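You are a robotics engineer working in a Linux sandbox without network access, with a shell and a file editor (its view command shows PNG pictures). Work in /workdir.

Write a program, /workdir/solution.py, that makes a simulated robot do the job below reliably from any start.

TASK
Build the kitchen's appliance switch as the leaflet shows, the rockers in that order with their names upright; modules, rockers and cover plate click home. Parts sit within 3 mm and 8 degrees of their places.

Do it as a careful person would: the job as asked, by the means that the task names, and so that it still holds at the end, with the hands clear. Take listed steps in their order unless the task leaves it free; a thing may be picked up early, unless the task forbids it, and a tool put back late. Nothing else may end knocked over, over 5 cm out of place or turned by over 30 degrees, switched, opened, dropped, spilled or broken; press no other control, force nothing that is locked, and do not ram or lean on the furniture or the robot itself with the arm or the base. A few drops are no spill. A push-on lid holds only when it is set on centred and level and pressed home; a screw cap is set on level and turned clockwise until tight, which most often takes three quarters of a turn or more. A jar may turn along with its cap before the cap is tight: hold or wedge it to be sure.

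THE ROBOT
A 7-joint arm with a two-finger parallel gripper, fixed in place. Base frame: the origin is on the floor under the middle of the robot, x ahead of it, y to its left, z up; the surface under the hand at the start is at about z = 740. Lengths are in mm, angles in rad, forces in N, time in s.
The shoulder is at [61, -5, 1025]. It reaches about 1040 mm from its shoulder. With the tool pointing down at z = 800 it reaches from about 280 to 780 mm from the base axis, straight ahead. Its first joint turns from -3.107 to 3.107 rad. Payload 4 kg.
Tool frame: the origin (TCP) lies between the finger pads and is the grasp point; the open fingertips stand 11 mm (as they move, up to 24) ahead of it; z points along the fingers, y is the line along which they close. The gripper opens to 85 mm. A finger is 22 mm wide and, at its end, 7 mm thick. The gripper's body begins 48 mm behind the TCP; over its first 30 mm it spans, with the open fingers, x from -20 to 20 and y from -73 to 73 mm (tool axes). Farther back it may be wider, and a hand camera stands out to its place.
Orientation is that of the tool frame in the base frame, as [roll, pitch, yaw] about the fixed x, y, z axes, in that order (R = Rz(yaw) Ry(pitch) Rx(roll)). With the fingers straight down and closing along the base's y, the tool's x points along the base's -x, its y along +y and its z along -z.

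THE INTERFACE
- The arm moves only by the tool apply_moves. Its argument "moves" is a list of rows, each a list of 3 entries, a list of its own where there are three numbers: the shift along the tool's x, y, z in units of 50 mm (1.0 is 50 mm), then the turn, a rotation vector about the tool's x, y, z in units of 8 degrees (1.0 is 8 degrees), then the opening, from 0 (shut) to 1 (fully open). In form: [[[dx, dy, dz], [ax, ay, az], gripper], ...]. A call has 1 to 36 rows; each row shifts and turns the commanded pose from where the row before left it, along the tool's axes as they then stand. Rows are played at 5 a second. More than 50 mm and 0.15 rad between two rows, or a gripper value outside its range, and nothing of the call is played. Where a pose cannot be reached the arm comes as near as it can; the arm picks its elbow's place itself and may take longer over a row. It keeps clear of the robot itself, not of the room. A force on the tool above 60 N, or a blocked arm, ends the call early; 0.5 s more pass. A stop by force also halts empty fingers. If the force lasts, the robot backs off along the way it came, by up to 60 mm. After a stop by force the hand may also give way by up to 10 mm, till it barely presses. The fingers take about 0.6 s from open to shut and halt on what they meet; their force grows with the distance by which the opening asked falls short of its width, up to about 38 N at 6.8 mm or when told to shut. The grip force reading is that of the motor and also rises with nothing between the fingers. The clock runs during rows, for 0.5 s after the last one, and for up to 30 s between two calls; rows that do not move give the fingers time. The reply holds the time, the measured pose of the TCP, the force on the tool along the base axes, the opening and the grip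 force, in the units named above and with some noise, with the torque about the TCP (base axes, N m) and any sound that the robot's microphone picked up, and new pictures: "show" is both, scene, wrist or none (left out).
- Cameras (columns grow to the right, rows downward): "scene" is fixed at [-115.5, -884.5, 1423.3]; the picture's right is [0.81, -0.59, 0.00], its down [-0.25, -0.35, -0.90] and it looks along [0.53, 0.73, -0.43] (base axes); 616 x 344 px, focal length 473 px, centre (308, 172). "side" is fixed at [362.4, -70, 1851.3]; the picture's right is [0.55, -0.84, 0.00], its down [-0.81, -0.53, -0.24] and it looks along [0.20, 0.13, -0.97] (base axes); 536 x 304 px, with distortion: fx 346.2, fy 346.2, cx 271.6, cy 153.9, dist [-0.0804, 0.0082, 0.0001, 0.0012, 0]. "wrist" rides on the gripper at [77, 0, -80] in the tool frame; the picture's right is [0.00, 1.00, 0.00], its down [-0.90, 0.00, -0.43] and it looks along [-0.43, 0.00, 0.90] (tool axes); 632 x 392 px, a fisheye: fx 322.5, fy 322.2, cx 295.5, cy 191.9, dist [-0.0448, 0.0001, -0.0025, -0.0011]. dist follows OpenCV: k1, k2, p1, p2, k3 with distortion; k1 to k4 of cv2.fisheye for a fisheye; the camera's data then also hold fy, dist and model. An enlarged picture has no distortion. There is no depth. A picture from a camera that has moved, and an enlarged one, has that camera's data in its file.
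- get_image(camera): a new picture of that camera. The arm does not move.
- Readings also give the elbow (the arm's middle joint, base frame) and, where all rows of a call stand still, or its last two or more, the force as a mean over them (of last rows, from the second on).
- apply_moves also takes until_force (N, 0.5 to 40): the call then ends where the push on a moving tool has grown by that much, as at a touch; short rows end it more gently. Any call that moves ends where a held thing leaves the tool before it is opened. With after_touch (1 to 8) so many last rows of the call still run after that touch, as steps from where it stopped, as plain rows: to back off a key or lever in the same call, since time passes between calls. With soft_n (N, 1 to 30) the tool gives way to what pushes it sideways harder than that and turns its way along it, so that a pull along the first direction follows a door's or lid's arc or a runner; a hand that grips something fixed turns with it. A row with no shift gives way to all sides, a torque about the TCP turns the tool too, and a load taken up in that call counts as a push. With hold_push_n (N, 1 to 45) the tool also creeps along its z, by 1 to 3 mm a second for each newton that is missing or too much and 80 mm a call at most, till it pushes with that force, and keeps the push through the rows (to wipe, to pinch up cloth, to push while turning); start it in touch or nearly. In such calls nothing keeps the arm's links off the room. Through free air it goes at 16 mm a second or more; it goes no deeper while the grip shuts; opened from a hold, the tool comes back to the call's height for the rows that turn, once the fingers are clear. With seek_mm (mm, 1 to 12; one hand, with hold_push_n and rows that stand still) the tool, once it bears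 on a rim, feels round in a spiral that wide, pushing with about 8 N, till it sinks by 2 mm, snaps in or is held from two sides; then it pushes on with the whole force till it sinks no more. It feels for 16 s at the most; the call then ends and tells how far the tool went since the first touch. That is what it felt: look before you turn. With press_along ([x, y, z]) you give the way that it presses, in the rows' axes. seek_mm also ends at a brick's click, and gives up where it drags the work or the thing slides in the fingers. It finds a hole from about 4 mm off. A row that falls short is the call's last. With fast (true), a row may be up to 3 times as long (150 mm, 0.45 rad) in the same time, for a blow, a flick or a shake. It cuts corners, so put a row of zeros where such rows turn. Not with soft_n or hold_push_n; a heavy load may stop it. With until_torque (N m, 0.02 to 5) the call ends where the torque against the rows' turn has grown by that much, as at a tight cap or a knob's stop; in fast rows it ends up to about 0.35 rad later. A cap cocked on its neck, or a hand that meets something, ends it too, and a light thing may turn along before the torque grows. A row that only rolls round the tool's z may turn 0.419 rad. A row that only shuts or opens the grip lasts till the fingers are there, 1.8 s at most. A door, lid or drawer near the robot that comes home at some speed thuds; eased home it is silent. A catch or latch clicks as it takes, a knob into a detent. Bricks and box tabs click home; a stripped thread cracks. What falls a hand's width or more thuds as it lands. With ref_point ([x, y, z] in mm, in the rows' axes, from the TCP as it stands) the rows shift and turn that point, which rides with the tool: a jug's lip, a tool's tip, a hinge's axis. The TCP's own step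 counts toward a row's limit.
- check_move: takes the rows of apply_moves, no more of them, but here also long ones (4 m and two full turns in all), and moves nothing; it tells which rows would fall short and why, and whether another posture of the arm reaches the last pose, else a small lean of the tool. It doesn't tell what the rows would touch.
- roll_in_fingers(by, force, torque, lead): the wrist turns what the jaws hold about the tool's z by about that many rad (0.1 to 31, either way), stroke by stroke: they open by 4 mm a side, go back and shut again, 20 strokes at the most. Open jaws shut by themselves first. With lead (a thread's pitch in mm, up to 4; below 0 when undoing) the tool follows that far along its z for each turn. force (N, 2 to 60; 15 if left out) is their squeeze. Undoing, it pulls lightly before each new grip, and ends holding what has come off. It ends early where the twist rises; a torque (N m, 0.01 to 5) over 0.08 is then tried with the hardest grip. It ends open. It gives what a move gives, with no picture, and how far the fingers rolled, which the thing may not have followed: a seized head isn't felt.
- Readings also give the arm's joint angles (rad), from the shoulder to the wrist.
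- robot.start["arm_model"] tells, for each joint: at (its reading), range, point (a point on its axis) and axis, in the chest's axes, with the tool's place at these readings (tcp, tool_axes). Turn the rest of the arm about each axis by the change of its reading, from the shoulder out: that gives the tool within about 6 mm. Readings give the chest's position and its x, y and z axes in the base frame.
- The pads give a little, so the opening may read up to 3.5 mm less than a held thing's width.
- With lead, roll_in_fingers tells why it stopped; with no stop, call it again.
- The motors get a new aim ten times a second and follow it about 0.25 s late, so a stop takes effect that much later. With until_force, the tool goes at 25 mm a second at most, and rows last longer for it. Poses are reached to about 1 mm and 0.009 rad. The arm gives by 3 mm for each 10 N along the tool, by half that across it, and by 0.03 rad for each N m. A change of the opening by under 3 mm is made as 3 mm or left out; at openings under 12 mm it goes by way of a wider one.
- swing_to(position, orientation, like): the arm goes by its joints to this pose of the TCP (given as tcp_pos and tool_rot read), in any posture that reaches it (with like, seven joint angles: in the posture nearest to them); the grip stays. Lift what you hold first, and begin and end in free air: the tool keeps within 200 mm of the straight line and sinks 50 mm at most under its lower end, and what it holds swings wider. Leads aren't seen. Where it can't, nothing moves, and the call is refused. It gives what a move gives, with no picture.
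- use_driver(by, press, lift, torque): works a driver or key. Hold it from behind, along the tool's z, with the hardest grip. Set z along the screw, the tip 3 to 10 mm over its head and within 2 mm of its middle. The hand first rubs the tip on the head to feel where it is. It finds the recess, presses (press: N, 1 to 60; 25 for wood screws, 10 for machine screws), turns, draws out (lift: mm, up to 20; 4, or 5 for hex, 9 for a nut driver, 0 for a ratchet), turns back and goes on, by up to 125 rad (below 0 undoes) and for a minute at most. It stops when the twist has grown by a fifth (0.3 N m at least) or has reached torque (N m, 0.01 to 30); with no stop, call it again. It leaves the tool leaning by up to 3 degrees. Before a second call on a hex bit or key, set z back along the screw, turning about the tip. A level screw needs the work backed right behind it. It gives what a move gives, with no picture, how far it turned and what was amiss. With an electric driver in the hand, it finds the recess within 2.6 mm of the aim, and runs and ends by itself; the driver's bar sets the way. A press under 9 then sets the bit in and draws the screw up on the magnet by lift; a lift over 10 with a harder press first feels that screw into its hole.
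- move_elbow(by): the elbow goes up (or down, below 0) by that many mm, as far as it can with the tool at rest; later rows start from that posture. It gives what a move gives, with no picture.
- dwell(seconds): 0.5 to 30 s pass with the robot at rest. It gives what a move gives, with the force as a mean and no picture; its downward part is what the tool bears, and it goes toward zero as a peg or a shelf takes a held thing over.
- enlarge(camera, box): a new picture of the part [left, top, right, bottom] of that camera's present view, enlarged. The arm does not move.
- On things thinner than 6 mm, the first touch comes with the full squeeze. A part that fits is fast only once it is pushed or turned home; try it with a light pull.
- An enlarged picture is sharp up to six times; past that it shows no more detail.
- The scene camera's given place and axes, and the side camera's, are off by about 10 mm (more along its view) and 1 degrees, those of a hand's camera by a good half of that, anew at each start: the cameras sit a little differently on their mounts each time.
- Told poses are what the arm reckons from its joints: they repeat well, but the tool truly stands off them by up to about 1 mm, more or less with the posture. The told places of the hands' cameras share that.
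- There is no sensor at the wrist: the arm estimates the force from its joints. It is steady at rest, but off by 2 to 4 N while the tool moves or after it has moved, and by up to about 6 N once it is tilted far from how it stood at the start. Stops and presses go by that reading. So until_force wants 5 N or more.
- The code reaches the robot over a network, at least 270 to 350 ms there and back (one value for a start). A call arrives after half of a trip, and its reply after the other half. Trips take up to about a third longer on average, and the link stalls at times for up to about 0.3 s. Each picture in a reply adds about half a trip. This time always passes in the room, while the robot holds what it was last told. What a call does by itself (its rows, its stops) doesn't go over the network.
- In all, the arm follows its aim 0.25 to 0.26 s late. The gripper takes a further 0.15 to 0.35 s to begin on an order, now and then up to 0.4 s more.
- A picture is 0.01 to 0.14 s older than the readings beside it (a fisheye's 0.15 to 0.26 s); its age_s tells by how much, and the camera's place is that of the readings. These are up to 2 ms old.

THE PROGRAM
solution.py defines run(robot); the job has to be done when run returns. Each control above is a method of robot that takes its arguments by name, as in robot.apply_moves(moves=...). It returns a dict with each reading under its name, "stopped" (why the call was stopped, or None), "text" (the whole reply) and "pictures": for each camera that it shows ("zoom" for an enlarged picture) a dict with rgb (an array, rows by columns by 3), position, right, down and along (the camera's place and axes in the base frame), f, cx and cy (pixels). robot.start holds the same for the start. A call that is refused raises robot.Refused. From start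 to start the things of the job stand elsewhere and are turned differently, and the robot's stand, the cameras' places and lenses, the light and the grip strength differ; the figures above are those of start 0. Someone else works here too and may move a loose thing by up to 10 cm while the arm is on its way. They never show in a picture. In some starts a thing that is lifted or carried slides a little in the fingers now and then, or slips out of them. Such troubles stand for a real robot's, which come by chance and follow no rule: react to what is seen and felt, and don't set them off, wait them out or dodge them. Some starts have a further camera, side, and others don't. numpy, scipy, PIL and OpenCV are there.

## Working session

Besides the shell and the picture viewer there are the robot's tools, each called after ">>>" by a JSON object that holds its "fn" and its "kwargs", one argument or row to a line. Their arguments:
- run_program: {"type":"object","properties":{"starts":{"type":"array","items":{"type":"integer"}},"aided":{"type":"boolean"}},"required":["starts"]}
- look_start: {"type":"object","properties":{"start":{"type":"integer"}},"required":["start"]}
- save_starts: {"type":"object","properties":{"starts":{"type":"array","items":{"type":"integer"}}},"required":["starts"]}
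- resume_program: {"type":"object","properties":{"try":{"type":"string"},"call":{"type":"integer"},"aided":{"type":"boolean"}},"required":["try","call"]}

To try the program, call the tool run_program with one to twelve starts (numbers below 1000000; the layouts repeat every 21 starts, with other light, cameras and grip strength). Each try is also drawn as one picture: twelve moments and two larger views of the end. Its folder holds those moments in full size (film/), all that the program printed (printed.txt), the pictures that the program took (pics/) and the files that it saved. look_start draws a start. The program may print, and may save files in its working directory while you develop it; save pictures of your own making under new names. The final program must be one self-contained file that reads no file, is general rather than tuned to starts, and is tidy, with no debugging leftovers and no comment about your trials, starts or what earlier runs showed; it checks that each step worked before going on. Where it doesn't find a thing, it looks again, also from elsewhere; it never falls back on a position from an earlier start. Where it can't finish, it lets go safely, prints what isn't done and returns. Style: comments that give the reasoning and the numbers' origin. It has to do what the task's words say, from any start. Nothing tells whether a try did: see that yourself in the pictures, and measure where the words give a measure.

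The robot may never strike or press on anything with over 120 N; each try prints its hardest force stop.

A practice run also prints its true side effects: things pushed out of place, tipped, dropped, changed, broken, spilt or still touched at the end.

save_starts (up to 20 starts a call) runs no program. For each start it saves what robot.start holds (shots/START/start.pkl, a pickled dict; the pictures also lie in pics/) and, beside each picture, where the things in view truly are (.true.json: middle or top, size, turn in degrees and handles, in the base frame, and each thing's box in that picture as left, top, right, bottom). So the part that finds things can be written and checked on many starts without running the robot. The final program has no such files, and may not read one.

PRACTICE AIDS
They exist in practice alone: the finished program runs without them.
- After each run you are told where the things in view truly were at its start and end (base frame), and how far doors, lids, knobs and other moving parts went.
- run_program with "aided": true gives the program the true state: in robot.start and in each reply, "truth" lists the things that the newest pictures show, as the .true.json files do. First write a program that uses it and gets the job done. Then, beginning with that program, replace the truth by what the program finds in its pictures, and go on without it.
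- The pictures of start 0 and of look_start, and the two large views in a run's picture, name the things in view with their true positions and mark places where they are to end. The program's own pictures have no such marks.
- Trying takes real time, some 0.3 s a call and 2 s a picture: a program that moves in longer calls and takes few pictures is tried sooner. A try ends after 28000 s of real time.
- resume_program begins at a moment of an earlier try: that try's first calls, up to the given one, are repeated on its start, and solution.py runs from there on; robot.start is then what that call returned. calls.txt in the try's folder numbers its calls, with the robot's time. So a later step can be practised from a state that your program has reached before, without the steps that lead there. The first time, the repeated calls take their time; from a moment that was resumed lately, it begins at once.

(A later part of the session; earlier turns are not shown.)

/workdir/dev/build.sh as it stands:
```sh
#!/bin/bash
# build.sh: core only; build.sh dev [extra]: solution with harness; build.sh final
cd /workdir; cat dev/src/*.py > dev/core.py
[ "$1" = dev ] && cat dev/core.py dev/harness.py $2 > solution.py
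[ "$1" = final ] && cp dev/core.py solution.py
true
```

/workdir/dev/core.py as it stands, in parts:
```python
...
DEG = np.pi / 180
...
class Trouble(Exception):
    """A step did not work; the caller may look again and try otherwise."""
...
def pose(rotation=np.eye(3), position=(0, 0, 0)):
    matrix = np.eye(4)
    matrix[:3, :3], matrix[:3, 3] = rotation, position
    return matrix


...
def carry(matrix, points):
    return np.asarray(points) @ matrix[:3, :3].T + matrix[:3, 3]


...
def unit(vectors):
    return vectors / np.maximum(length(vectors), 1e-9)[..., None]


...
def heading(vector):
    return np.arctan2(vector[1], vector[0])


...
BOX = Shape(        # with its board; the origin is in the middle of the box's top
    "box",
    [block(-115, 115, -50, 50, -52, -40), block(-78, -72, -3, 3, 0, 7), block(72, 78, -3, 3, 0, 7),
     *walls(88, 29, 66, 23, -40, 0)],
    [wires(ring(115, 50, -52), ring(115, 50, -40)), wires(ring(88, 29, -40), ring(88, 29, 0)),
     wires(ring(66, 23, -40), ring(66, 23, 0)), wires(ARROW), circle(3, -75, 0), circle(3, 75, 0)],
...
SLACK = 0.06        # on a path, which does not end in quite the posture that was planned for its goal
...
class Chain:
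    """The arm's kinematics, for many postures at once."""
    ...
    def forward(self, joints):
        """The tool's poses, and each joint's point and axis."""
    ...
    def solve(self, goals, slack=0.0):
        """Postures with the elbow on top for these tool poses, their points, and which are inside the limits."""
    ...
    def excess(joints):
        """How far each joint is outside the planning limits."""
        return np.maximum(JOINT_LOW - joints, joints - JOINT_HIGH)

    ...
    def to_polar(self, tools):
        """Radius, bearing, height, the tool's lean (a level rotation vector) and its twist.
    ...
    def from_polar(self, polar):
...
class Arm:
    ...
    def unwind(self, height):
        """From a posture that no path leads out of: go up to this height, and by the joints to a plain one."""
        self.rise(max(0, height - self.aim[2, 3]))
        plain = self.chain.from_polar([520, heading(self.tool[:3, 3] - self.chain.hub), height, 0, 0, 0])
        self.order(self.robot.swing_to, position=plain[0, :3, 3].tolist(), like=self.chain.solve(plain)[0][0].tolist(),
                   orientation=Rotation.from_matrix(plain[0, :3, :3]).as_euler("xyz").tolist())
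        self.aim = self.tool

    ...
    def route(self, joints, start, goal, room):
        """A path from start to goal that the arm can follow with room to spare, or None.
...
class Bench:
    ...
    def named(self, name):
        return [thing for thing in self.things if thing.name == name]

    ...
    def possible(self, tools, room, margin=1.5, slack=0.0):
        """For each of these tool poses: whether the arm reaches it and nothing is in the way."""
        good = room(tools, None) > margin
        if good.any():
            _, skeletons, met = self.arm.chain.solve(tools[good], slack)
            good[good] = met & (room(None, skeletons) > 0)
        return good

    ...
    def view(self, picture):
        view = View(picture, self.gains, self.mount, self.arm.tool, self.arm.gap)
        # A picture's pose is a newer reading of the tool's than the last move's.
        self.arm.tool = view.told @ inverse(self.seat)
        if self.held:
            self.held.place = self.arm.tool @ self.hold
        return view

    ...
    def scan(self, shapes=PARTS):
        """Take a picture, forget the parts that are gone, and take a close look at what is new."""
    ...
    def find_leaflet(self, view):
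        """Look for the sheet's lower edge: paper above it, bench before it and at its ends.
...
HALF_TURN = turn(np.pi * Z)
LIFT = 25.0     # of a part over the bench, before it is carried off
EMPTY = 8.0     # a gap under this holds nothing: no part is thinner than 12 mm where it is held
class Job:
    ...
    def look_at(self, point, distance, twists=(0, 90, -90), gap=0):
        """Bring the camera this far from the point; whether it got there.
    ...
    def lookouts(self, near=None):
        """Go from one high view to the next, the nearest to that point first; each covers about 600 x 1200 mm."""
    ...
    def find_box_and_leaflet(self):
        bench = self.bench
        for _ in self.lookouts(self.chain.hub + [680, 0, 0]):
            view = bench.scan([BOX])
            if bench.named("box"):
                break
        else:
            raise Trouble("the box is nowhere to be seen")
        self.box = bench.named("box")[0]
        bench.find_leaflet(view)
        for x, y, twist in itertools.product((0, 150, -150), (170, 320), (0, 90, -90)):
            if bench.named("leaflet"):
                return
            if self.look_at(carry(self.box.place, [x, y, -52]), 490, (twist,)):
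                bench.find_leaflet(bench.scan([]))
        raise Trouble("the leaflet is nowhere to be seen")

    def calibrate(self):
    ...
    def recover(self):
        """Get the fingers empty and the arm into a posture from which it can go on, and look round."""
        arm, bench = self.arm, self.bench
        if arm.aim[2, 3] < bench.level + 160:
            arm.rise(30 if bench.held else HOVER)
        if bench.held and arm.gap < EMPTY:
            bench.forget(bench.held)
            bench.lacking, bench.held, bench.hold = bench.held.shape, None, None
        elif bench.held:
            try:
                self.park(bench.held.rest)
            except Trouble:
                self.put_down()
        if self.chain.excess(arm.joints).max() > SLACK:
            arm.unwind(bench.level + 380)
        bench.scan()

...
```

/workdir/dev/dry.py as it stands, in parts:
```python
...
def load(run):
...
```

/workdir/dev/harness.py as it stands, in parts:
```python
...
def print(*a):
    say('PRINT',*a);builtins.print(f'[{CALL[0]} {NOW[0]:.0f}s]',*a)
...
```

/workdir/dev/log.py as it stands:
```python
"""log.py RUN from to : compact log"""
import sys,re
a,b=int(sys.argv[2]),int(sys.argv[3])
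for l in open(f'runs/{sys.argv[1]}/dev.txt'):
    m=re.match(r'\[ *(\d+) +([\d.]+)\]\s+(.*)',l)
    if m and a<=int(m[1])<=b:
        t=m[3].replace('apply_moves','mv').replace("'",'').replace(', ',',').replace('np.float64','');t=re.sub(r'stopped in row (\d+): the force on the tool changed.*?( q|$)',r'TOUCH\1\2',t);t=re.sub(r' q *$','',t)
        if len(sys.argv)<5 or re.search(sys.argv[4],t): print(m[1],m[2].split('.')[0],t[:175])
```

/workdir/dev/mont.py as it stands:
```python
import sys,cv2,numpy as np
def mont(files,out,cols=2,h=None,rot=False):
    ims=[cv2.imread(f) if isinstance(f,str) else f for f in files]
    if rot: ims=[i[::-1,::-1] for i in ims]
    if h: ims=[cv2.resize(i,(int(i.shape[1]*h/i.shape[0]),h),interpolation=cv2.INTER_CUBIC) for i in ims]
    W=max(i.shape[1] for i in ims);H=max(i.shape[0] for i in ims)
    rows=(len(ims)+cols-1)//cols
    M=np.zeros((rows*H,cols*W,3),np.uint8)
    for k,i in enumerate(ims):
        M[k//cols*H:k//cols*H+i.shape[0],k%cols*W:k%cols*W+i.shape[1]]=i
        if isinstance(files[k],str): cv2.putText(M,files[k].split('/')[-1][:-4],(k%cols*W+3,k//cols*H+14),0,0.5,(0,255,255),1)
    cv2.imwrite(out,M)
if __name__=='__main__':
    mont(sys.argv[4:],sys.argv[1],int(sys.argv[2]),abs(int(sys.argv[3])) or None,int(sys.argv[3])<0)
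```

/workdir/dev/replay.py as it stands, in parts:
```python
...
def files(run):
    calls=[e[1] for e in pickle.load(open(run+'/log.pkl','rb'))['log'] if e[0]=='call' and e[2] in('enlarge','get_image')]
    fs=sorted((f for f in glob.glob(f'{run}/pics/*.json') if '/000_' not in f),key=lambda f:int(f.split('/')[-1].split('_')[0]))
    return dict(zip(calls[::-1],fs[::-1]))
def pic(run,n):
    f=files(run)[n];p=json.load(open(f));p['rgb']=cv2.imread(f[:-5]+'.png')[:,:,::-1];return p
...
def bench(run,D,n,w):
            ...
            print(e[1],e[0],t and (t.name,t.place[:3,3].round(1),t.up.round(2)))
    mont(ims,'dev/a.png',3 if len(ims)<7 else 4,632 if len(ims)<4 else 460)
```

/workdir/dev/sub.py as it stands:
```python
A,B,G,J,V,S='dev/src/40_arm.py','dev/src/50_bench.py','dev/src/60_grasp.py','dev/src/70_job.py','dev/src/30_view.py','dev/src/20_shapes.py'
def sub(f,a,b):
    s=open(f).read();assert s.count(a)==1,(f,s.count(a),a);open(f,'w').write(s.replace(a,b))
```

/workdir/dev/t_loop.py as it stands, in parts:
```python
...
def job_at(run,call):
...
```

>>> {"fn": "run_program", "kwargs": {
  "starts": [18,116,195,130,190,171,185,193]
}}

```text
start 18: the program ran to its end; ended at 1023 s after 575 calls; force stops 0; side effects: none; picture: runs/022_start18/film.png
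truly, at the start (base frame, mm): grid frame middle [615.0, -95.0, 744.0], turned -91.0 degrees; switch module middle [697.0, -14.0, 752.0], turned -176.0 degrees; switch module middle [722.0, 115.0, 752.0], turned -51.0 degrees; switch module middle [522.0, -82.0, 752.0], turned -68.0 degrees; switch module middle [456.0, -246.0, 752.0], turned 167.0 degrees; switch module middle [519.0, 86.0, 752.0], turned 168.0 degrees; red hob rocker middle [416.0, 385.0, 746.0], turned 7.0 degrees; orange oven rocker middle [587.0, 555.0, 746.0], turned -127.0 degrees; blue fridge rocker middle [792.0, 362.0, 746.0], turned 163.0 degrees; green washer rocker middle [738.0, 271.0, 746.0], turned -77.0 degrees; yellow hood rocker middle [730.0, 430.0, 746.0], turned 32.0 degrees; steel cover plate middle [500.0, 486.0, 750.0], turned 97.0 degrees; appliance switch leaflet middle [347.0, 120.0, 873.0], turned 85.0 degrees
truly, at the end (base frame, mm): grid frame middle [600.0, 171.0, 796.0], turned -90.0 degrees; switch module middle [600.0, 121.0, 794.0], turned 90.0 degrees; switch module middle [600.0, 196.0, 794.0], turned -90.0 degrees; switch module middle [600.0, 171.0, 794.0], turned -90.0 degrees; switch module middle [600.0, 221.0, 794.0], turned -90.0 degrees; switch module middle [600.0, 146.0, 794.0], turned 90.0 degrees; red hob rocker middle [600.0, 121.0, 815.0], turned 90.0 degrees; orange oven rocker middle [600.0, 146.0, 815.0], turned 90.0 degrees; blue fridge rocker middle [600.0, 171.0, 815.0], turned 91.0 degrees; green washer rocker middle [600.0, 196.0, 815.0], turned 90.0 degrees; yellow hood rocker middle [600.0, 221.0, 815.0], turned 90.0 degrees; steel cover plate middle [600.0, 170.0, 802.0], turned 90.0 degrees; appliance switch leaflet middle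 [347.0, 120.0, 873.0], turned 85.0 degrees
[111 208s] Trying again: the module is no longer where it was.
[468 838s] Trying again: the green rocker must be taken another way.
[575 1023s] The switch is built.
calls 575 t 1022.7 cpu 103

start 116: the program ran to its end; ended at 1182 s after 642 calls; force stops 0; side effects: none; picture: runs/022_start116/film.png
truly, at the start (base frame, mm): grid frame middle [484.0, 512.0, 744.0], turned -104.0 degrees; switch module middle [524.0, 349.0, 752.0], turned -48.0 degrees; switch module middle [472.0, 115.0, 752.0], turned 79.0 degrees; switch module middle [539.0, 188.0, 752.0], turned 1.0 degrees; switch module middle [700.0, 453.0, 752.0], turned 128.0 degrees; switch module middle [751.0, 560.0, 752.0], turned 159.0 degrees; red hob rocker middle [701.0, -89.0, 746.0], turned 88.0 degrees; orange oven rocker middle [415.0, -30.0, 746.0], turned 118.0 degrees; blue fridge rocker middle [790.0, -257.0, 746.0], turned -155.0 degrees; green washer rocker middle [534.0, 71.0, 746.0], turned -20.0 degrees; yellow hood rocker middle [639.0, -83.0, 746.0], turned 171.0 degrees; steel cover plate middle [585.0, -266.0, 750.0], turned 9.0 degrees
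truly, at the end (base frame, mm): grid frame middle [651.0, 130.0, 796.0], turned -90.0 degrees; switch module middle [651.0, 180.0, 794.0], turned -90.0 degrees; switch module middle [651.0, 80.0, 794.0], turned -90.0 degrees; switch module middle [651.0, 155.0, 794.0], turned -90.0 degrees; switch module middle [651.0, 130.0, 794.0], turned 90.0 degrees; switch module middle [651.0, 105.0, 794.0], turned 90.0 degrees; red hob rocker middle [651.0, 180.0, 815.0], turned -90.0 degrees; orange oven rocker middle [651.0, 155.0, 815.0], turned -90.0 degrees; blue fridge rocker middle [651.0, 130.0, 815.0], turned -90.0 degrees; green washer rocker middle [651.0, 105.0, 815.0], turned -90.0 degrees; yellow hood rocker middle [651.0, 80.0, 815.0], turned -90.0 degrees; steel cover plate middle [650.0, 130.0, 802.0], turned 90.0 degrees; appliance switch leaflet middle [899.0, 73.0, 873.0], turned -89.0 degrees
[56 117s] Trying again: the arm did not get there (stopped in row 5: the held thing left the tool; the commanded pose is now the measured one).
[79 170s] Trying again: the arm did not get there (stopped in row 9: the held thing left the tool; the commanded pose is now the measured one).
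[105 218s] Trying again: the frame cannot be made out in the fingers.
[188 367s] Trying again: the arm did not get there (stopped in row 13: the held thing left the tool; the commanded pose is now the measured one).
[374 708s] Trying again: the module has slid too far in the fingers.
[642 1181s] The switch is built.
calls 642 t 1180.9 cpu 133

start 195: the program ran to its end; ended at 993 s after 536 calls; force stops 0; side effects: none; picture: runs/022_start195/film.png
truly, at the start (base frame, mm): grid frame middle [485.0, 187.0, 744.0], turned 177.0 degrees; switch module middle [627.0, 425.0, 752.0], turned 172.0 degrees; switch module middle [943.0, 410.0, 752.0], turned 90.0 degrees; switch module middle [746.0, 226.0, 752.0], turned 163.0 degrees; switch module middle [562.0, 463.0, 752.0], turned 3.0 degrees; switch module middle [659.0, 362.0, 752.0], turned 85.0 degrees; red hob rocker middle [767.0, 97.0, 746.0], turned -92.0 degrees; orange oven rocker middle [490.0, 104.0, 746.0], turned 161.0 degrees; blue fridge rocker middle [945.0, -190.0, 746.0], turned 164.0 degrees; green washer rocker middle [767.0, -165.0, 746.0], turned -164.0 degrees; yellow hood rocker middle [733.0, -39.0, 746.0], turned -30.0 degrees; steel cover plate middle [603.0, -257.0, 750.0], turned -94.0 degrees
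truly, at the end (base frame, mm): grid frame middle [650.0, 80.0, 796.0], turned 90.0 degrees; switch module middle [650.0, 80.0, 794.0], turned 90.0 degrees; switch module middle [650.0, 30.0, 794.0], turned 90.0 degrees; switch module middle [650.0, 130.0, 794.0], turned 91.0 degrees; switch module middle [650.0, 55.0, 794.0], turned -90.0 degrees; switch module middle [650.0, 105.0, 794.0], turned 90.0 degrees; red hob rocker middle [650.0, 130.0, 815.0], turned -90.0 degrees; orange oven rocker middle [650.0, 105.0, 815.0], turned -90.0 degrees; blue fridge rocker middle [650.0, 80.0, 815.0], turned -90.0 degrees; green washer rocker middle [650.0, 55.0, 815.0], turned -90.0 degrees; yellow hood rocker middle [650.0, 30.0, 815.0], turned -90.0 degrees; steel cover plate middle [650.0, 80.0, 802.0], turned -90.0 degrees; appliance switch leaflet middle [919.0, 70.0, 873.0], turned -89.0 degrees
[232 433s] Trying again: the module has slid too far in the fingers.
[536 992s] The switch is built.
calls 536 t 992.1 cpu 94

start 130: the program ran to its end; ended at 57 s after 19 calls; force stops 0; side effects: none; picture: runs/022_start130/film.png
truly, at the start (base frame, mm): grid frame middle [536.0, 223.0, 744.0], turned 12.0 degrees; switch module middle [746.0, 156.0, 752.0], turned 172.0 degrees; switch module middle [518.0, 320.0, 752.0], turned 11.0 degrees; switch module middle [506.0, 488.0, 752.0], turned 103.0 degrees; switch module middle [731.0, 351.0, 752.0], turned 74.0 degrees; switch module middle [619.0, 406.0, 752.0], turned 130.0 degrees; red hob rocker middle [759.0, 82.0, 746.0], turned -88.0 degrees; orange oven rocker middle [670.0, -110.0, 746.0], turned -139.0 degrees; blue fridge rocker middle [863.0, -296.0, 746.0], turned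 86.0 degrees; green washer rocker middle [791.0, -152.0, 746.0], turned -52.0 degrees; yellow hood rocker middle [751.0, -5.0, 746.0], turned -153.0 degrees; steel cover plate middle [440.0, 58.0, 750.0], turned 18.0 degrees
truly, at the end (base frame, mm): grid frame middle [536.0, 223.0, 744.0], turned 12.0 degrees; switch module middle [746.0, 156.0, 752.0], turned 172.0 degrees; switch module middle [518.0, 320.0, 752.0], turned 11.0 degrees; switch module middle [506.0, 488.0, 752.0], turned 103.0 degrees; switch module middle [731.0, 351.0, 752.0], turned 74.0 degrees; switch module middle [619.0, 406.0, 752.0], turned 130.0 degrees; red hob rocker middle [759.0, 82.0, 746.0], turned -88.0 degrees; orange oven rocker middle [670.0, -110.0, 746.0], turned -139.0 degrees; blue fridge rocker middle [863.0, -296.0, 746.0], turned 86.0 degrees; green washer rocker middle [791.0, -152.0, 746.0], turned -52.0 degrees; yellow hood rocker middle [751.0, -5.0, 746.0], turned -153.0 degrees; steel cover plate middle [440.0, 58.0, 750.0], turned 18.0 degrees
[18 45s] Giving up: the leaflet is nowhere to be seen.
[19 57s] Not done: frame, modules, rockers, cover.
calls 19 t 56.6 cpu 16

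start 190: the program ran to its end; ended at 1054 s after 575 calls; force stops 0; side effects: none; picture: runs/022_start190/film.png
truly, at the start (base frame, mm): grid frame middle [819.0, -1.0, 744.0], turned -94.0 degrees; switch module middle [460.0, 76.0, 752.0], turned 40.0 degrees; switch module middle [544.0, -92.0, 752.0], turned -124.0 degrees; switch module middle [486.0, 318.0, 752.0], turned 81.0 degrees; switch module middle [558.0, -11.0, 752.0], turned -29.0 degrees; switch module middle [481.0, 158.0, 752.0], turned 36.0 degrees; red hob rocker middle [523.0, 419.0, 746.0], turned -10.0 degrees; orange oven rocker middle [468.0, 528.0, 746.0], turned -34.0 degrees; blue fridge rocker middle [742.0, 286.0, 746.0], turned -155.0 degrees; green washer rocker middle [285.0, 548.0, 746.0], turned -25.0 degrees; yellow hood rocker middle [475.0, 599.0, 746.0], turned 86.0 degrees; steel cover plate middle [698.0, 525.0, 750.0], turned -80.0 degrees; appliance switch leaflet middle [308.0, 251.0, 873.0], turned 91.0 degrees
truly, at the end (base frame, mm): grid frame middle [600.0, 270.0, 796.0], turned -90.0 degrees; switch module middle [600.0, 245.0, 794.0], turned 90.0 degrees; switch module middle [600.0, 320.0, 794.0], turned -90.0 degrees; switch module middle [600.0, 220.0, 794.0], turned -90.0 degrees; switch module middle [600.0, 270.0, 794.0], turned -90.0 degrees; switch module middle [600.0, 295.0, 794.0], turned -90.0 degrees; red hob rocker middle [600.0, 220.0, 815.0], turned 91.0 degrees; orange oven rocker middle [600.0, 245.0, 815.0], turned 90.0 degrees; blue fridge rocker middle [600.0, 270.0, 815.0], turned 90.0 degrees; green washer rocker middle [600.0, 295.0, 815.0], turned 90.0 degrees; yellow hood rocker middle [600.0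, 320.0, 815.0], turned 90.0 degrees; steel cover plate middle [600.0, 270.0, 802.0], turned -90.0 degrees; appliance switch leaflet middle [308.0, 251.0, 873.0], turned 91.0 degrees
[201 371s] Trying again: the module must be taken another way.
[575 1054s] The switch is built.
calls 575 t 1053.7 cpu 95

start 171: the program ran to its end; ended at 1005 s after 563 calls; force stops 0; side effects: none; picture: runs/022_start171/film.png
truly, at the start (base frame, mm): grid frame middle [465.0, 97.0, 744.0], turned -97.0 degrees; switch module middle [750.0, 482.0, 752.0], turned 137.0 degrees; switch module middle [694.0, 213.0, 752.0], turned -152.0 degrees; switch module middle [779.0, 147.0, 752.0], turned 166.0 degrees; switch module middle [607.0, 266.0, 752.0], turned 18.0 degrees; switch module middle [748.0, 14.0, 752.0], turned -157.0 degrees; red hob rocker middle [781.0, -204.0, 746.0], turned 124.0 degrees; orange oven rocker middle [693.0, -330.0, 746.0], turned -106.0 degrees; blue fridge rocker middle [732.0, -114.0, 746.0], turned -88.0 degrees; green washer rocker middle [636.0, -180.0, 746.0], turned 115.0 degrees; yellow hood rocker middle [498.0, -95.0, 746.0], turned 49.0 degrees; steel cover plate middle [476.0, -210.0, 750.0], turned -5.0 degrees
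truly, at the end (base frame, mm): grid frame middle [650.0, 30.0, 796.0], turned -90.0 degrees; switch module middle [650.0, -20.0, 794.0], turned 90.0 degrees; switch module middle [650.0, 5.0, 794.0], turned -90.0 degrees; switch module middle [650.0, 80.0, 794.0], turned 90.0 degrees; switch module middle [650.0, 30.0, 794.0], turned 90.0 degrees; switch module middle [650.0, 55.0, 794.0], turned -90.0 degrees; red hob rocker middle [650.0, 80.0, 815.0], turned -90.0 degrees; orange oven rocker middle [650.0, 55.0, 815.0], turned -90.0 degrees; blue fridge rocker middle [650.0, 30.0, 815.0], turned -90.0 degrees; green washer rocker middle [650.0, 5.0, 815.0], turned -90.0 degrees; yellow hood rocker middle [650.0, -20.0, 815.0], turned -90.0 degrees; steel cover plate middle [650.0, 30.0, 802.0], turned 90.0 degrees; appliance switch leaflet middle [925.0, 89.0, 873.0], turned -88.0 degrees
[101 187s] Trying again: the arm did not get there (stopped in row 4: the held thing left the tool; the commanded pose is now the measured one).
[128 235s] Trying again: the arm did not get there (stopped in row 8: the held thing left the tool; the commanded pose is now the measured one).
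[344 611s] Trying again: the arm did not get there (stopped in row 6: the held thing left the tool; the commanded pose is now the measured one).
[563 1004s] The switch is built.
calls 563 t 1004.5 cpu 105

start 185: the program ran to its end; ended at 886 s after 497 calls; force stops 0; side effects: none; picture: runs/022_start185/film.png
truly, at the start (base frame, mm): grid frame middle [686.0, -276.0, 744.0], turned 106.0 degrees; switch module middle [801.0, -75.0, 752.0], turned 120.0 degrees; switch module middle [561.0, -328.0, 752.0], turned -137.0 degrees; switch module middle [384.0, -201.0, 752.0], turned -124.0 degrees; switch module middle [415.0, -320.0, 752.0], turned 112.0 degrees; switch module middle [532.0, -133.0, 752.0], turned -72.0 degrees; red hob rocker middle [736.0, 95.0, 746.0], turned -156.0 degrees; orange oven rocker middle [638.0, 479.0, 746.0], turned 55.0 degrees; blue fridge rocker middle [562.0, 242.0, 746.0], turned 16.0 degrees; green washer rocker middle [464.0, 341.0, 746.0], turned 134.0 degrees; yellow hood rocker middle [477.0, 134.0, 746.0], turned -49.0 degrees; steel cover plate middle [805.0, 231.0, 750.0], turned 75.0 degrees; appliance switch leaflet middle [304.0, 73.0, 873.0], turned 90.0 degrees
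truly, at the end (base frame, mm): grid frame middle [600.0, 70.0, 796.0], turned 90.0 degrees; switch module middle [600.0, 45.0, 794.0], turned 90.0 degrees; switch module middle [600.0, 95.0, 794.0], turned -90.0 degrees; switch module middle [600.0, 70.0, 794.0], turned -90.0 degrees; switch module middle [600.0, 120.0, 794.0], turned 90.0 degrees; switch module middle [600.0, 20.0, 794.0], turned -90.0 degrees; red hob rocker middle [600.0, 20.0, 815.0], turned 90.0 degrees; orange oven rocker middle [600.0, 45.0, 815.0], turned 90.0 degrees; blue fridge rocker middle [600.0, 70.0, 815.0], turned 90.0 degrees; green washer rocker middle [600.0, 95.0, 815.0], turned 91.0 degrees; yellow hood rocker middle [600.0, 120.0, 815.0], turned 90.0 degrees; steel cover plate middle [600.0, 70.0, 802.0], turned 90.0 degrees; appliance switch leaflet middle [304.0, 73.0, 873.0], turned 90.0 degrees
[497 885s] The switch is built.
calls 497 t 885.3 cpu 85

start 193: the program ran to its end; ended at 887 s after 491 calls; force stops 0; side effects: none; picture: runs/022_start193/film.png
truly, at the start (base frame, mm): grid frame middle [536.0, 223.0, 744.0], turned 12.0 degrees; switch module middle [746.0, 156.0, 752.0], turned 172.0 degrees; switch module middle [518.0, 320.0, 752.0], turned 11.0 degrees; switch module middle [506.0, 488.0, 752.0], turned 103.0 degrees; switch module middle [731.0, 351.0, 752.0], turned 74.0 degrees; switch module middle [619.0, 406.0, 752.0], turned 130.0 degrees; red hob rocker middle [759.0, 82.0, 746.0], turned -88.0 degrees; orange oven rocker middle [670.0, -110.0, 746.0], turned -139.0 degrees; blue fridge rocker middle [863.0, -296.0, 746.0], turned 86.0 degrees; green washer rocker middle [791.0, -152.0, 746.0], turned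 -52.0 degrees; yellow hood rocker middle [751.0, -5.0, 746.0], turned -153.0 degrees; steel cover plate middle [440.0, 58.0, 750.0], turned 18.0 degrees
truly, at the end (base frame, mm): grid frame middle [650.0, 80.0, 796.0], turned -90.0 degrees; switch module middle [650.0, 130.0, 794.0], turned 90.0 degrees; switch module middle [650.0, 105.0, 794.0], turned -90.0 degrees; switch module middle [650.0, 30.0, 794.0], turned 90.0 degrees; switch module middle [650.0, 80.0, 794.0], turned 90.0 degrees; switch module middle [650.0, 55.0, 794.0], turned 90.0 degrees; red hob rocker middle [650.0, 130.0, 815.0], turned -90.0 degrees; orange oven rocker middle [650.0, 105.0, 815.0], turned -91.0 degrees; blue fridge rocker middle [650.0, 80.0, 815.0], turned -90.0 degrees; green washer rocker middle [650.0, 55.0, 815.0], turned -90.0 degrees; yellow hood rocker middle [650.0, 30.0, 815.0], turned -90.0 degrees; steel cover plate middle [650.0, 80.0, 802.0], turned 90.0 degrees; appliance switch leaflet middle [938.0, 103.0, 873.0], turned -92.0 degrees
[491 886s] The switch is built.
calls 491 t 886.1 cpu 80
```

```bash
cd /workdir && python dev/log.py 022_start130 0 20 'scan|recog|leaf'; wc -l /tmp/mc0.txt; grep FAIL /tmp/mc0.txt | cut -c1-150; cat dev/t_leaf.py; cat > /tmp/u.py <<'E'
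import pickle,sys,time;sys.path.insert(0,'dev')
from replay import *
run='runs/022_start130';D=pickle.load(open(run+'/log.pkl','rb'));ims=[]
for e in D['log']:
    if e[0]=='scan':
        b=bench(run,D,e[1],e[3]);v=b.view(pic(run,e[1]))
        ims+=[np.clip(v.rgb[:,:,::-1],0,255).astype(np.uint8),np.repeat(((v.foreign+1)*127).astype(np.uint8)[...,None],3,2)]
mont(ims[:8],'dev/a.png',4,250)
E
python /tmp/u.py
```

```text
3 7 scan 0 -> 0 0.18
6 19 scan 0 -> 0 0.17
10 30 recognise [box] [530.0,227.0] -> None None 0.21 0.74
10 30 scan 0 -> 0 0.9
13 37 scan 0 -> 0 0.14
16 44 recognise [box] [660.0,76.0] -> box [656.7,72.9,800.9,-0.3,-0.5,-90.2] 0.81 0.7
17 44 recognise [box] [445.0,56.0] -> None None 0.35 0.8
18 44 recognise [box] [544.0,218.0] -> None None 0.24 0.8
18 44 scan 0 -> 1 2.46
18 44 leaflet [] 0.32 0.86
18 44 PRINT Giving up: the leaflet is nowhere to be seen.
302 /tmp/mc0.txt
FAIL 4 L14 cover up[0, 0, -1] r653 box:10 cpu55 cov cov cov cov cov cov !the cover will not stand where it can be taken. cov cov cov cov cov cov !the 
FAIL 21 L6 green rocker up[-1, 0, 0] r659 box:4 cpu4 !no green rocker can be reached.
FAIL 34 L1 frame up[0, 0, -1] r692 box:91 cpu103 fra fra fra fra fra fra !the frame will not stand where it can be taken. fra fra fra fra fra fra !the
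FAIL 93 L20 cover up[0, 0, -1] r448 box:44 cpu77 cov cov cov cov cov cov !the cover will not stand where it can be taken. cov cov cov cov cov cov !the
FAIL 101 L6 cover up[0, 0, -1] r592 box:3 cpu84 cov cov cov cov cov cov !the cover will not stand where it can be taken. cov cov cov cov cov cov !the 
FAIL 110 L11 cover up[0, 0, -1] r604 box:12 cpu63 cov cov cov cov cov cov !the cover will not stand where it can be taken. cov cov cov cov cov cov !th
FAIL 119 L8 cover up[0, 0, -1] r740 box:100 cpu66 cov cov cov cov cov cov !the cover will not stand where it can be taken. cov cov cov cov cov cov !th
FAIL 164 L11 frame up[0, 0, -1] r590 module:14 cpu51 fra fra fra fra fra fra !the frame will not stand where it can be taken. fra fra fra fra fra fra 
FAIL 173 L16 frame up[0, 0, -1] r683 module:46 cpu42 fra fra fra fra fra fra !the frame will not stand where it can be taken. fra fra fra fra fra fra 
FAIL 193 L12 red rocker up[1, 0, 0] r537 box:3 cpu2 !no red rocker can be reached.
import pickle,sys,re;sys.path.insert(0,'dev')
from replay import *
for run in sys.argv[1:]:
    run='runs/'+run;D=pickle.load(open(run+'/log.pkl','rb'));W=D['world'];out=[];old=[]
    calls=[int(re.match(r'\[ *(\d+)',l)[1]) for l in open(run+'/dev.txt') if '] leaflet' in l]
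    for n in calls:
        es=[e for e in D['log'] if e[0]=='scan' and e[1]<=n];e=es[-1]
        b=bench(run,D,e[1],e[3]);b.things=[t for t in b.things if t.shape is not LEAFLET]+old
        b.find_leaflet(b.view(pic(run,e[1])));new=b.named('leaflet')
        out.append(f'{n}:'+(('same' if new==old else f'{new[0].place[:3,3].round(1)} {np.degrees(heading(new[0].place[:,0])):.1f}') if new else '-'));old=new
    print(run[5:],*out)
```

View /workdir/dev/a.png

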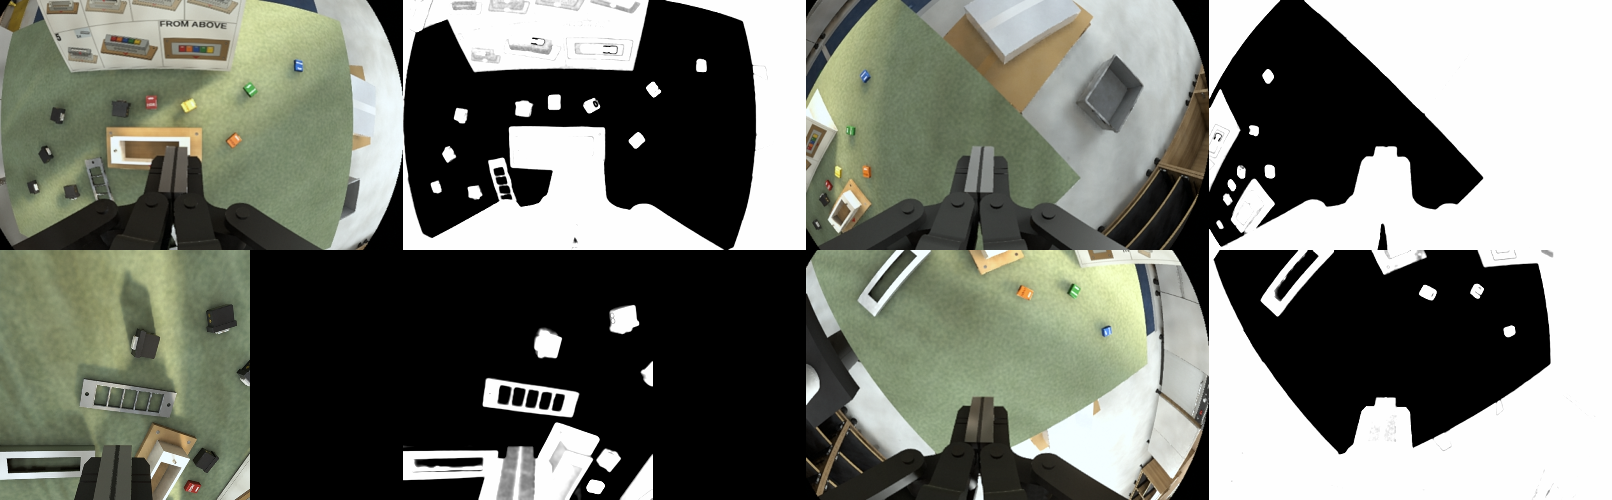

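```bash
cd /workdir && python dev/log.py 022_start130 0 20 'mv|elbow|swing' | cut -c1-170; cat > /tmp/u.py <<'E'
import sys;sys.path.insert(0,'dev')
from t_loop import *
j=job_at('022_start130',17);b=j.bench;arm=j.arm
print(arm.joints,j.chain.excess(arm.joints).round(2),j.chain.to_polar(arm.aim[None]).round(2))
room=b.room(0);print(room(arm.aim[None],None))
point=carry(j.box.place,[0,170,-52]);bearing=heading(point-j.chain.hub)
for lean in (25,12,40,0,55):
    tool=j.chain.from_polar([0,bearing,0,0,-lean*DEG,0])[0];tool[:3,3]+=point-carry(tool@b.seat,[0,-.05*490,490])
    print(lean,tool[:3,3].round(),room(tool[None],None).round(),b.possible(tool[None],room,20),j.chain.solve(tool[None])[0].round(2),bool(arm.route(arm.joints,arm.aim,tool,room)))
E
python /tmp/u.py
```

```text
1 5 mv 24  tcp [684.1,0.3,1125.0] F [-1.6,-0.3,0.5] gap 0.0 32.2   q [2.64,-0.53,2.3,1.15,0.5,1.19,-0.27]
2 7 move_elbow 0 {by: 200} tcp [684.0,-0.2,1125.6] F [-2.0,1.6,-0.6] gap 0.0 32.3  
4 17 mv 35  tcp [500.7,-440.9,1124.6] F [0.1,0.8,-0.5] gap 0.0 32.1   q [1.9,-0.51,2.4,1.16,0.43,1.17,-0.23]
5 19 move_elbow 0 {by: 200} tcp [500.9,-440.8,1125.0] F [-0.6,0.6,0.1] gap 0.0 31.2  
7 28 mv 31  tcp [422.5,292.9,1104.3] F [-2.2,2.5,0.6] gap 0.0 32.3   q [2.93,-0.52,1.68,1.47,0.66,1.46,0.78]
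8 30 move_elbow 0 {by: 200} tcp [422.7,293.2,1104.3] F [0.6,1.2,-0.3] gap 0.0 32.3  
11 36 mv 11  tcp [518.4,-89.7,1104.2] F [0.4,1.7,-0.6] gap 0.0 31.8   q [2.24,-0.3,2.19,1.47,0.34,1.31,1.07]
12 37 move_elbow 0 {by: 200} tcp [518.3,-89.7,1104.1] F [-1.5,-0.1,-1.2] gap 0.0 32.0  
14 44 mv 20  tcp [446.8,21.7,1111.9] F [-0.8,-0.7,0.9] gap 0.0 32.2   q [2.57,-0.2,2.42,1.47,0.14,1.52,-1.37]
19 56 mv 3  tcp [446.1,21.9,1172.0] F [0.9,0.2,-0.3] gap 0.0 31.8  
[ 2.571 -0.204  2.421  1.471  0.136  1.517 -1.368] [-0.13  0.35 -0.28 -0.86 -1.71 -0.3  -1.28] [[ 3.8741e+02  6.0000e-02  1.1119e+03 -0.0000e+00  0.0000e+00 -1.2800e+00]]
[49.75512082]
25 [ 771.   67. 1133.] [70.] [ True] [[ 0.09  0.72  0.    0.62 -0.    1.37  0.  ]] False
12 [ 859.   75. 1136.] [73.] [False] [[ 0.09  1.16  0.01 -0.2  -0.01  1.98  0.  ]] False
40 [ 674.   58. 1106.] [44.] [ True] [[ 0.09  0.28 -0.01  1.57  0.    0.59  0.  ]] False
0 [ 938.   83. 1121.] [58.] [False] [[ 0.09  1.25  0.01 -0.2  -0.01  2.05  0.01]] False
55 [ 587.   50. 1054.] [-6.] [False] [[ 0.07  0.1  -0.02  2.21  0.   -0.13 -0.  ]] False
```

```bash
cd /workdir && cat > /tmp/u.py <<'E'
import pickle,sys,glob;sys.path.insert(0,'dev')
from core import *
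np.set_printoptions(precision=2,suppress=True,linewidth=170)
rows=[]
for n in sorted(int(d.split('/')[1]) for d in glob.glob('shots/*')):
    st=pickle.load(open(f'shots/{n}/start.pkl','rb'));q=np.array(st['joint angles']);ch=Chain(st);ex=ch.excess(q)
    T=pose(Rotation.from_euler('xyz',st['tool_rot']).as_matrix(),st['tcp_pos']);p=ch.to_polar(T[None])[0]
    pts=ch.forward(q[None])[1][0];aside=unit(np.cross(Z,pts[5]-pts[1]))@(pts[3]-pts[1])
    rows.append([n,*q,*p[:3],p[5],aside,ex.max()])
R=np.array(rows);print(R.min(0),R.max(0),sep='\n');o=R[R[:,-1]>.06];print(len(o),len(R));print(o[np.argsort(-o[:,-1])][:26])
print(st['arm_model']['range'])
E
python /tmp/u.py
```

```text
[   0.     -1.44   -0.77   -1.67    1.19   -0.35    1.19   -2.85  361.64   -1.44 1000.6    -3.13 -223.89   -0.33]
[ 199.      2.29    0.77    1.49    1.65    0.77    1.78    2.75  507.46    1.25 1109.6     3.14   90.46    0.92]
16 124
[[ 130.      2.05   -0.77    1.38    1.56    0.76    1.71    2.53  401.09   -0.17 1069.7    -2.97 -223.89    0.92]
 [ 139.      2.29   -0.77    1.49    1.61    0.76    1.6     2.34  413.01    0.05 1037.4     3.09 -220.2     0.92]
 [ 159.      2.16   -0.76    1.39    1.56    0.75    1.7     2.43  399.93   -0.06 1072.1    -3.08 -221.88    0.91]
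 [ 109.      2.2    -0.76    1.42    1.6     0.75    1.65    2.38  400.43   -0.01 1054.3    -3.13 -223.08    0.91]
 [ 111.      2.13   -0.75    1.36    1.48    0.75    1.78    2.48  400.59   -0.1  1097.9    -3.04 -217.11    0.9 ]
 [ 122.      2.08   -0.73    1.42    1.61    0.72    1.64    2.49  392.8    -0.1  1059.4    -3.04 -219.87    0.88]
 [  18.      0.22    0.29    0.52    1.37   -0.14    1.52   -2.85  427.9    -0.15 1099.9    -2.99   42.15    0.2 ]
 [ 143.      0.13    0.23    0.41    1.57   -0.09    1.37   -2.84  400.93   -0.19 1061.8    -2.95   28.76    0.19]
 [   9.      0.24    0.24    0.54    1.61   -0.13    1.33   -2.82  400.74   -0.18 1046.2    -2.96   40.13    0.17]
 [ 138.      0.01    0.22    0.32    1.53   -0.07    1.41   -2.82  401.59   -0.24 1072.9    -2.9    21.56    0.17]
 [ 113.      0.41    0.39    0.69    1.57   -0.26    1.28   -2.82  441.52   -0.07 1011.1    -3.07   72.13    0.17]
 [ 150.      0.22    0.24    0.53    1.61   -0.13    1.33   -2.81  400.65   -0.19 1047.4    -2.95   39.29    0.16]
 [ 189.      0.17    0.35    0.53    1.33   -0.18    1.51   -2.8   451.82   -0.18 1087.7    -2.96   48.6     0.15]
 [   7.      0.16    0.26    0.55    1.51   -0.14    1.41   -2.75  412.55   -0.25 1069.9    -2.9    42.37    0.1 ]
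 [ 148.     -0.74    0.54   -1.09    1.54    0.49    1.35    2.75  433.86   -0.06 1013.1    -3.08 -137.77    0.1 ]
 [ 144.     -0.49    0.36   -0.85    1.63    0.28    1.28    2.73  400.12    0.13 1021.7     3.01  -86.13    0.08]]
[[-3.05433, 3.05433], [-2.19911, 2.19911], [-3.05433, 3.05433], [0.03491, 2.53073], [-3.05433, 3.05433], [-2.04204, 2.04204], [-3.05433, 3.05433]]
```

```bash
cd /workdir && cat > /tmp/e.py <<'E'
import sys;sys.path.insert(0,'dev')
from sub import *
sub(A,'''        """From a posture that no path leads out of: go up to this height, and by the joints to a plain one."""
        self.rise''','''        """No path leads out of a posture beyond the limits: go up to this height, and by the joints to a plain one."""
        if self.chain.excess(self.joints).max() < SLACK:
            return
        self.rise''')
sub(J,'''        if self.chain.excess(arm.joints).max() > SLACK:
            arm.unwind(bench.level + 380)
''','''        arm.unwind(bench.level + ALOFT)
''')
sub(J,'''LIFT = 25.0 ''','''ALOFT = 400.0   # a swing by the joints may sink 50 mm and must clear the leaflet, 265 mm high
LIFT = 25.0 ''')
sub(J,'''        bench = self.bench
        for _ in self.lookouts(self.chain.hub + [680, 0, 0]):
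            view = bench.scan([BOX])
            if bench.named("box"):
                break
        else:
            raise Trouble("the box is nowhere to be seen")
        self.box = bench.named("box")[0]
        bench.find_leaflet(view)
        for x, y, twist in itertools.product((0, 150, -150), (170, 320), (0, 90, -90)):
            if bench.named("leaflet"):
                return
            if self.look_at(carry(self.box.place, [x, y, -52]), 490, (twist,)):
                bench.find_leaflet(bench.scan([]))
        raise Trouble("the leaflet is nowhere to be seen")
''','''        bench, views = self.bench, []
        self.arm.unwind(bench.level + ALOFT)
        for _ in self.lookouts(self.chain.hub + [680, 0, 0]):
            views.append(bench.scan([BOX]))
            if bench.named("box"):
                break
        else:
            raise Trouble("the box is nowhere to be seen")
        self.box = bench.named("box")[0]
        # Further views are taken only while none has shown the leaflet.
        further = (bench.scan([]) for x, y, twist in itertools.product((0, 150, -150), (170, 320), (0, 90, -90))
                   if self.look_at(carry(self.box.place, [x, y, -52]), 490, (twist,)))
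        for view in itertools.chain(views, further):
            bench.find_leaflet(view)
            if bench.named("leaflet"):
                return
        raise Trouble("the leaflet is nowhere to be seen")
''')
E
python /tmp/e.py && cat > dev/x_open.py <<'E'

# dev: stop after the survey
def mount(self,*a):
    b=self.bench
    builtins.print([k[0] for k in self.seats][3:],''.join(t.name[0] for t in b.things),np.round(b.named('leaflet')[0].place[:2,3]),round(b.level,1))
    raise KeyboardInterrupt
Job.mount=mount
E
dev/build.sh dev dev/x_open.py; wc -l /tmp/mc0.txt; grep FAIL /tmp/mc0.txt | cut -c1-90 | tail -n +10
```

```text
302 /tmp/mc0.txt
FAIL 193 L12 red rocker up[1, 0, 0] r537 box:3 cpu2 !no red rocker can be reached.
```

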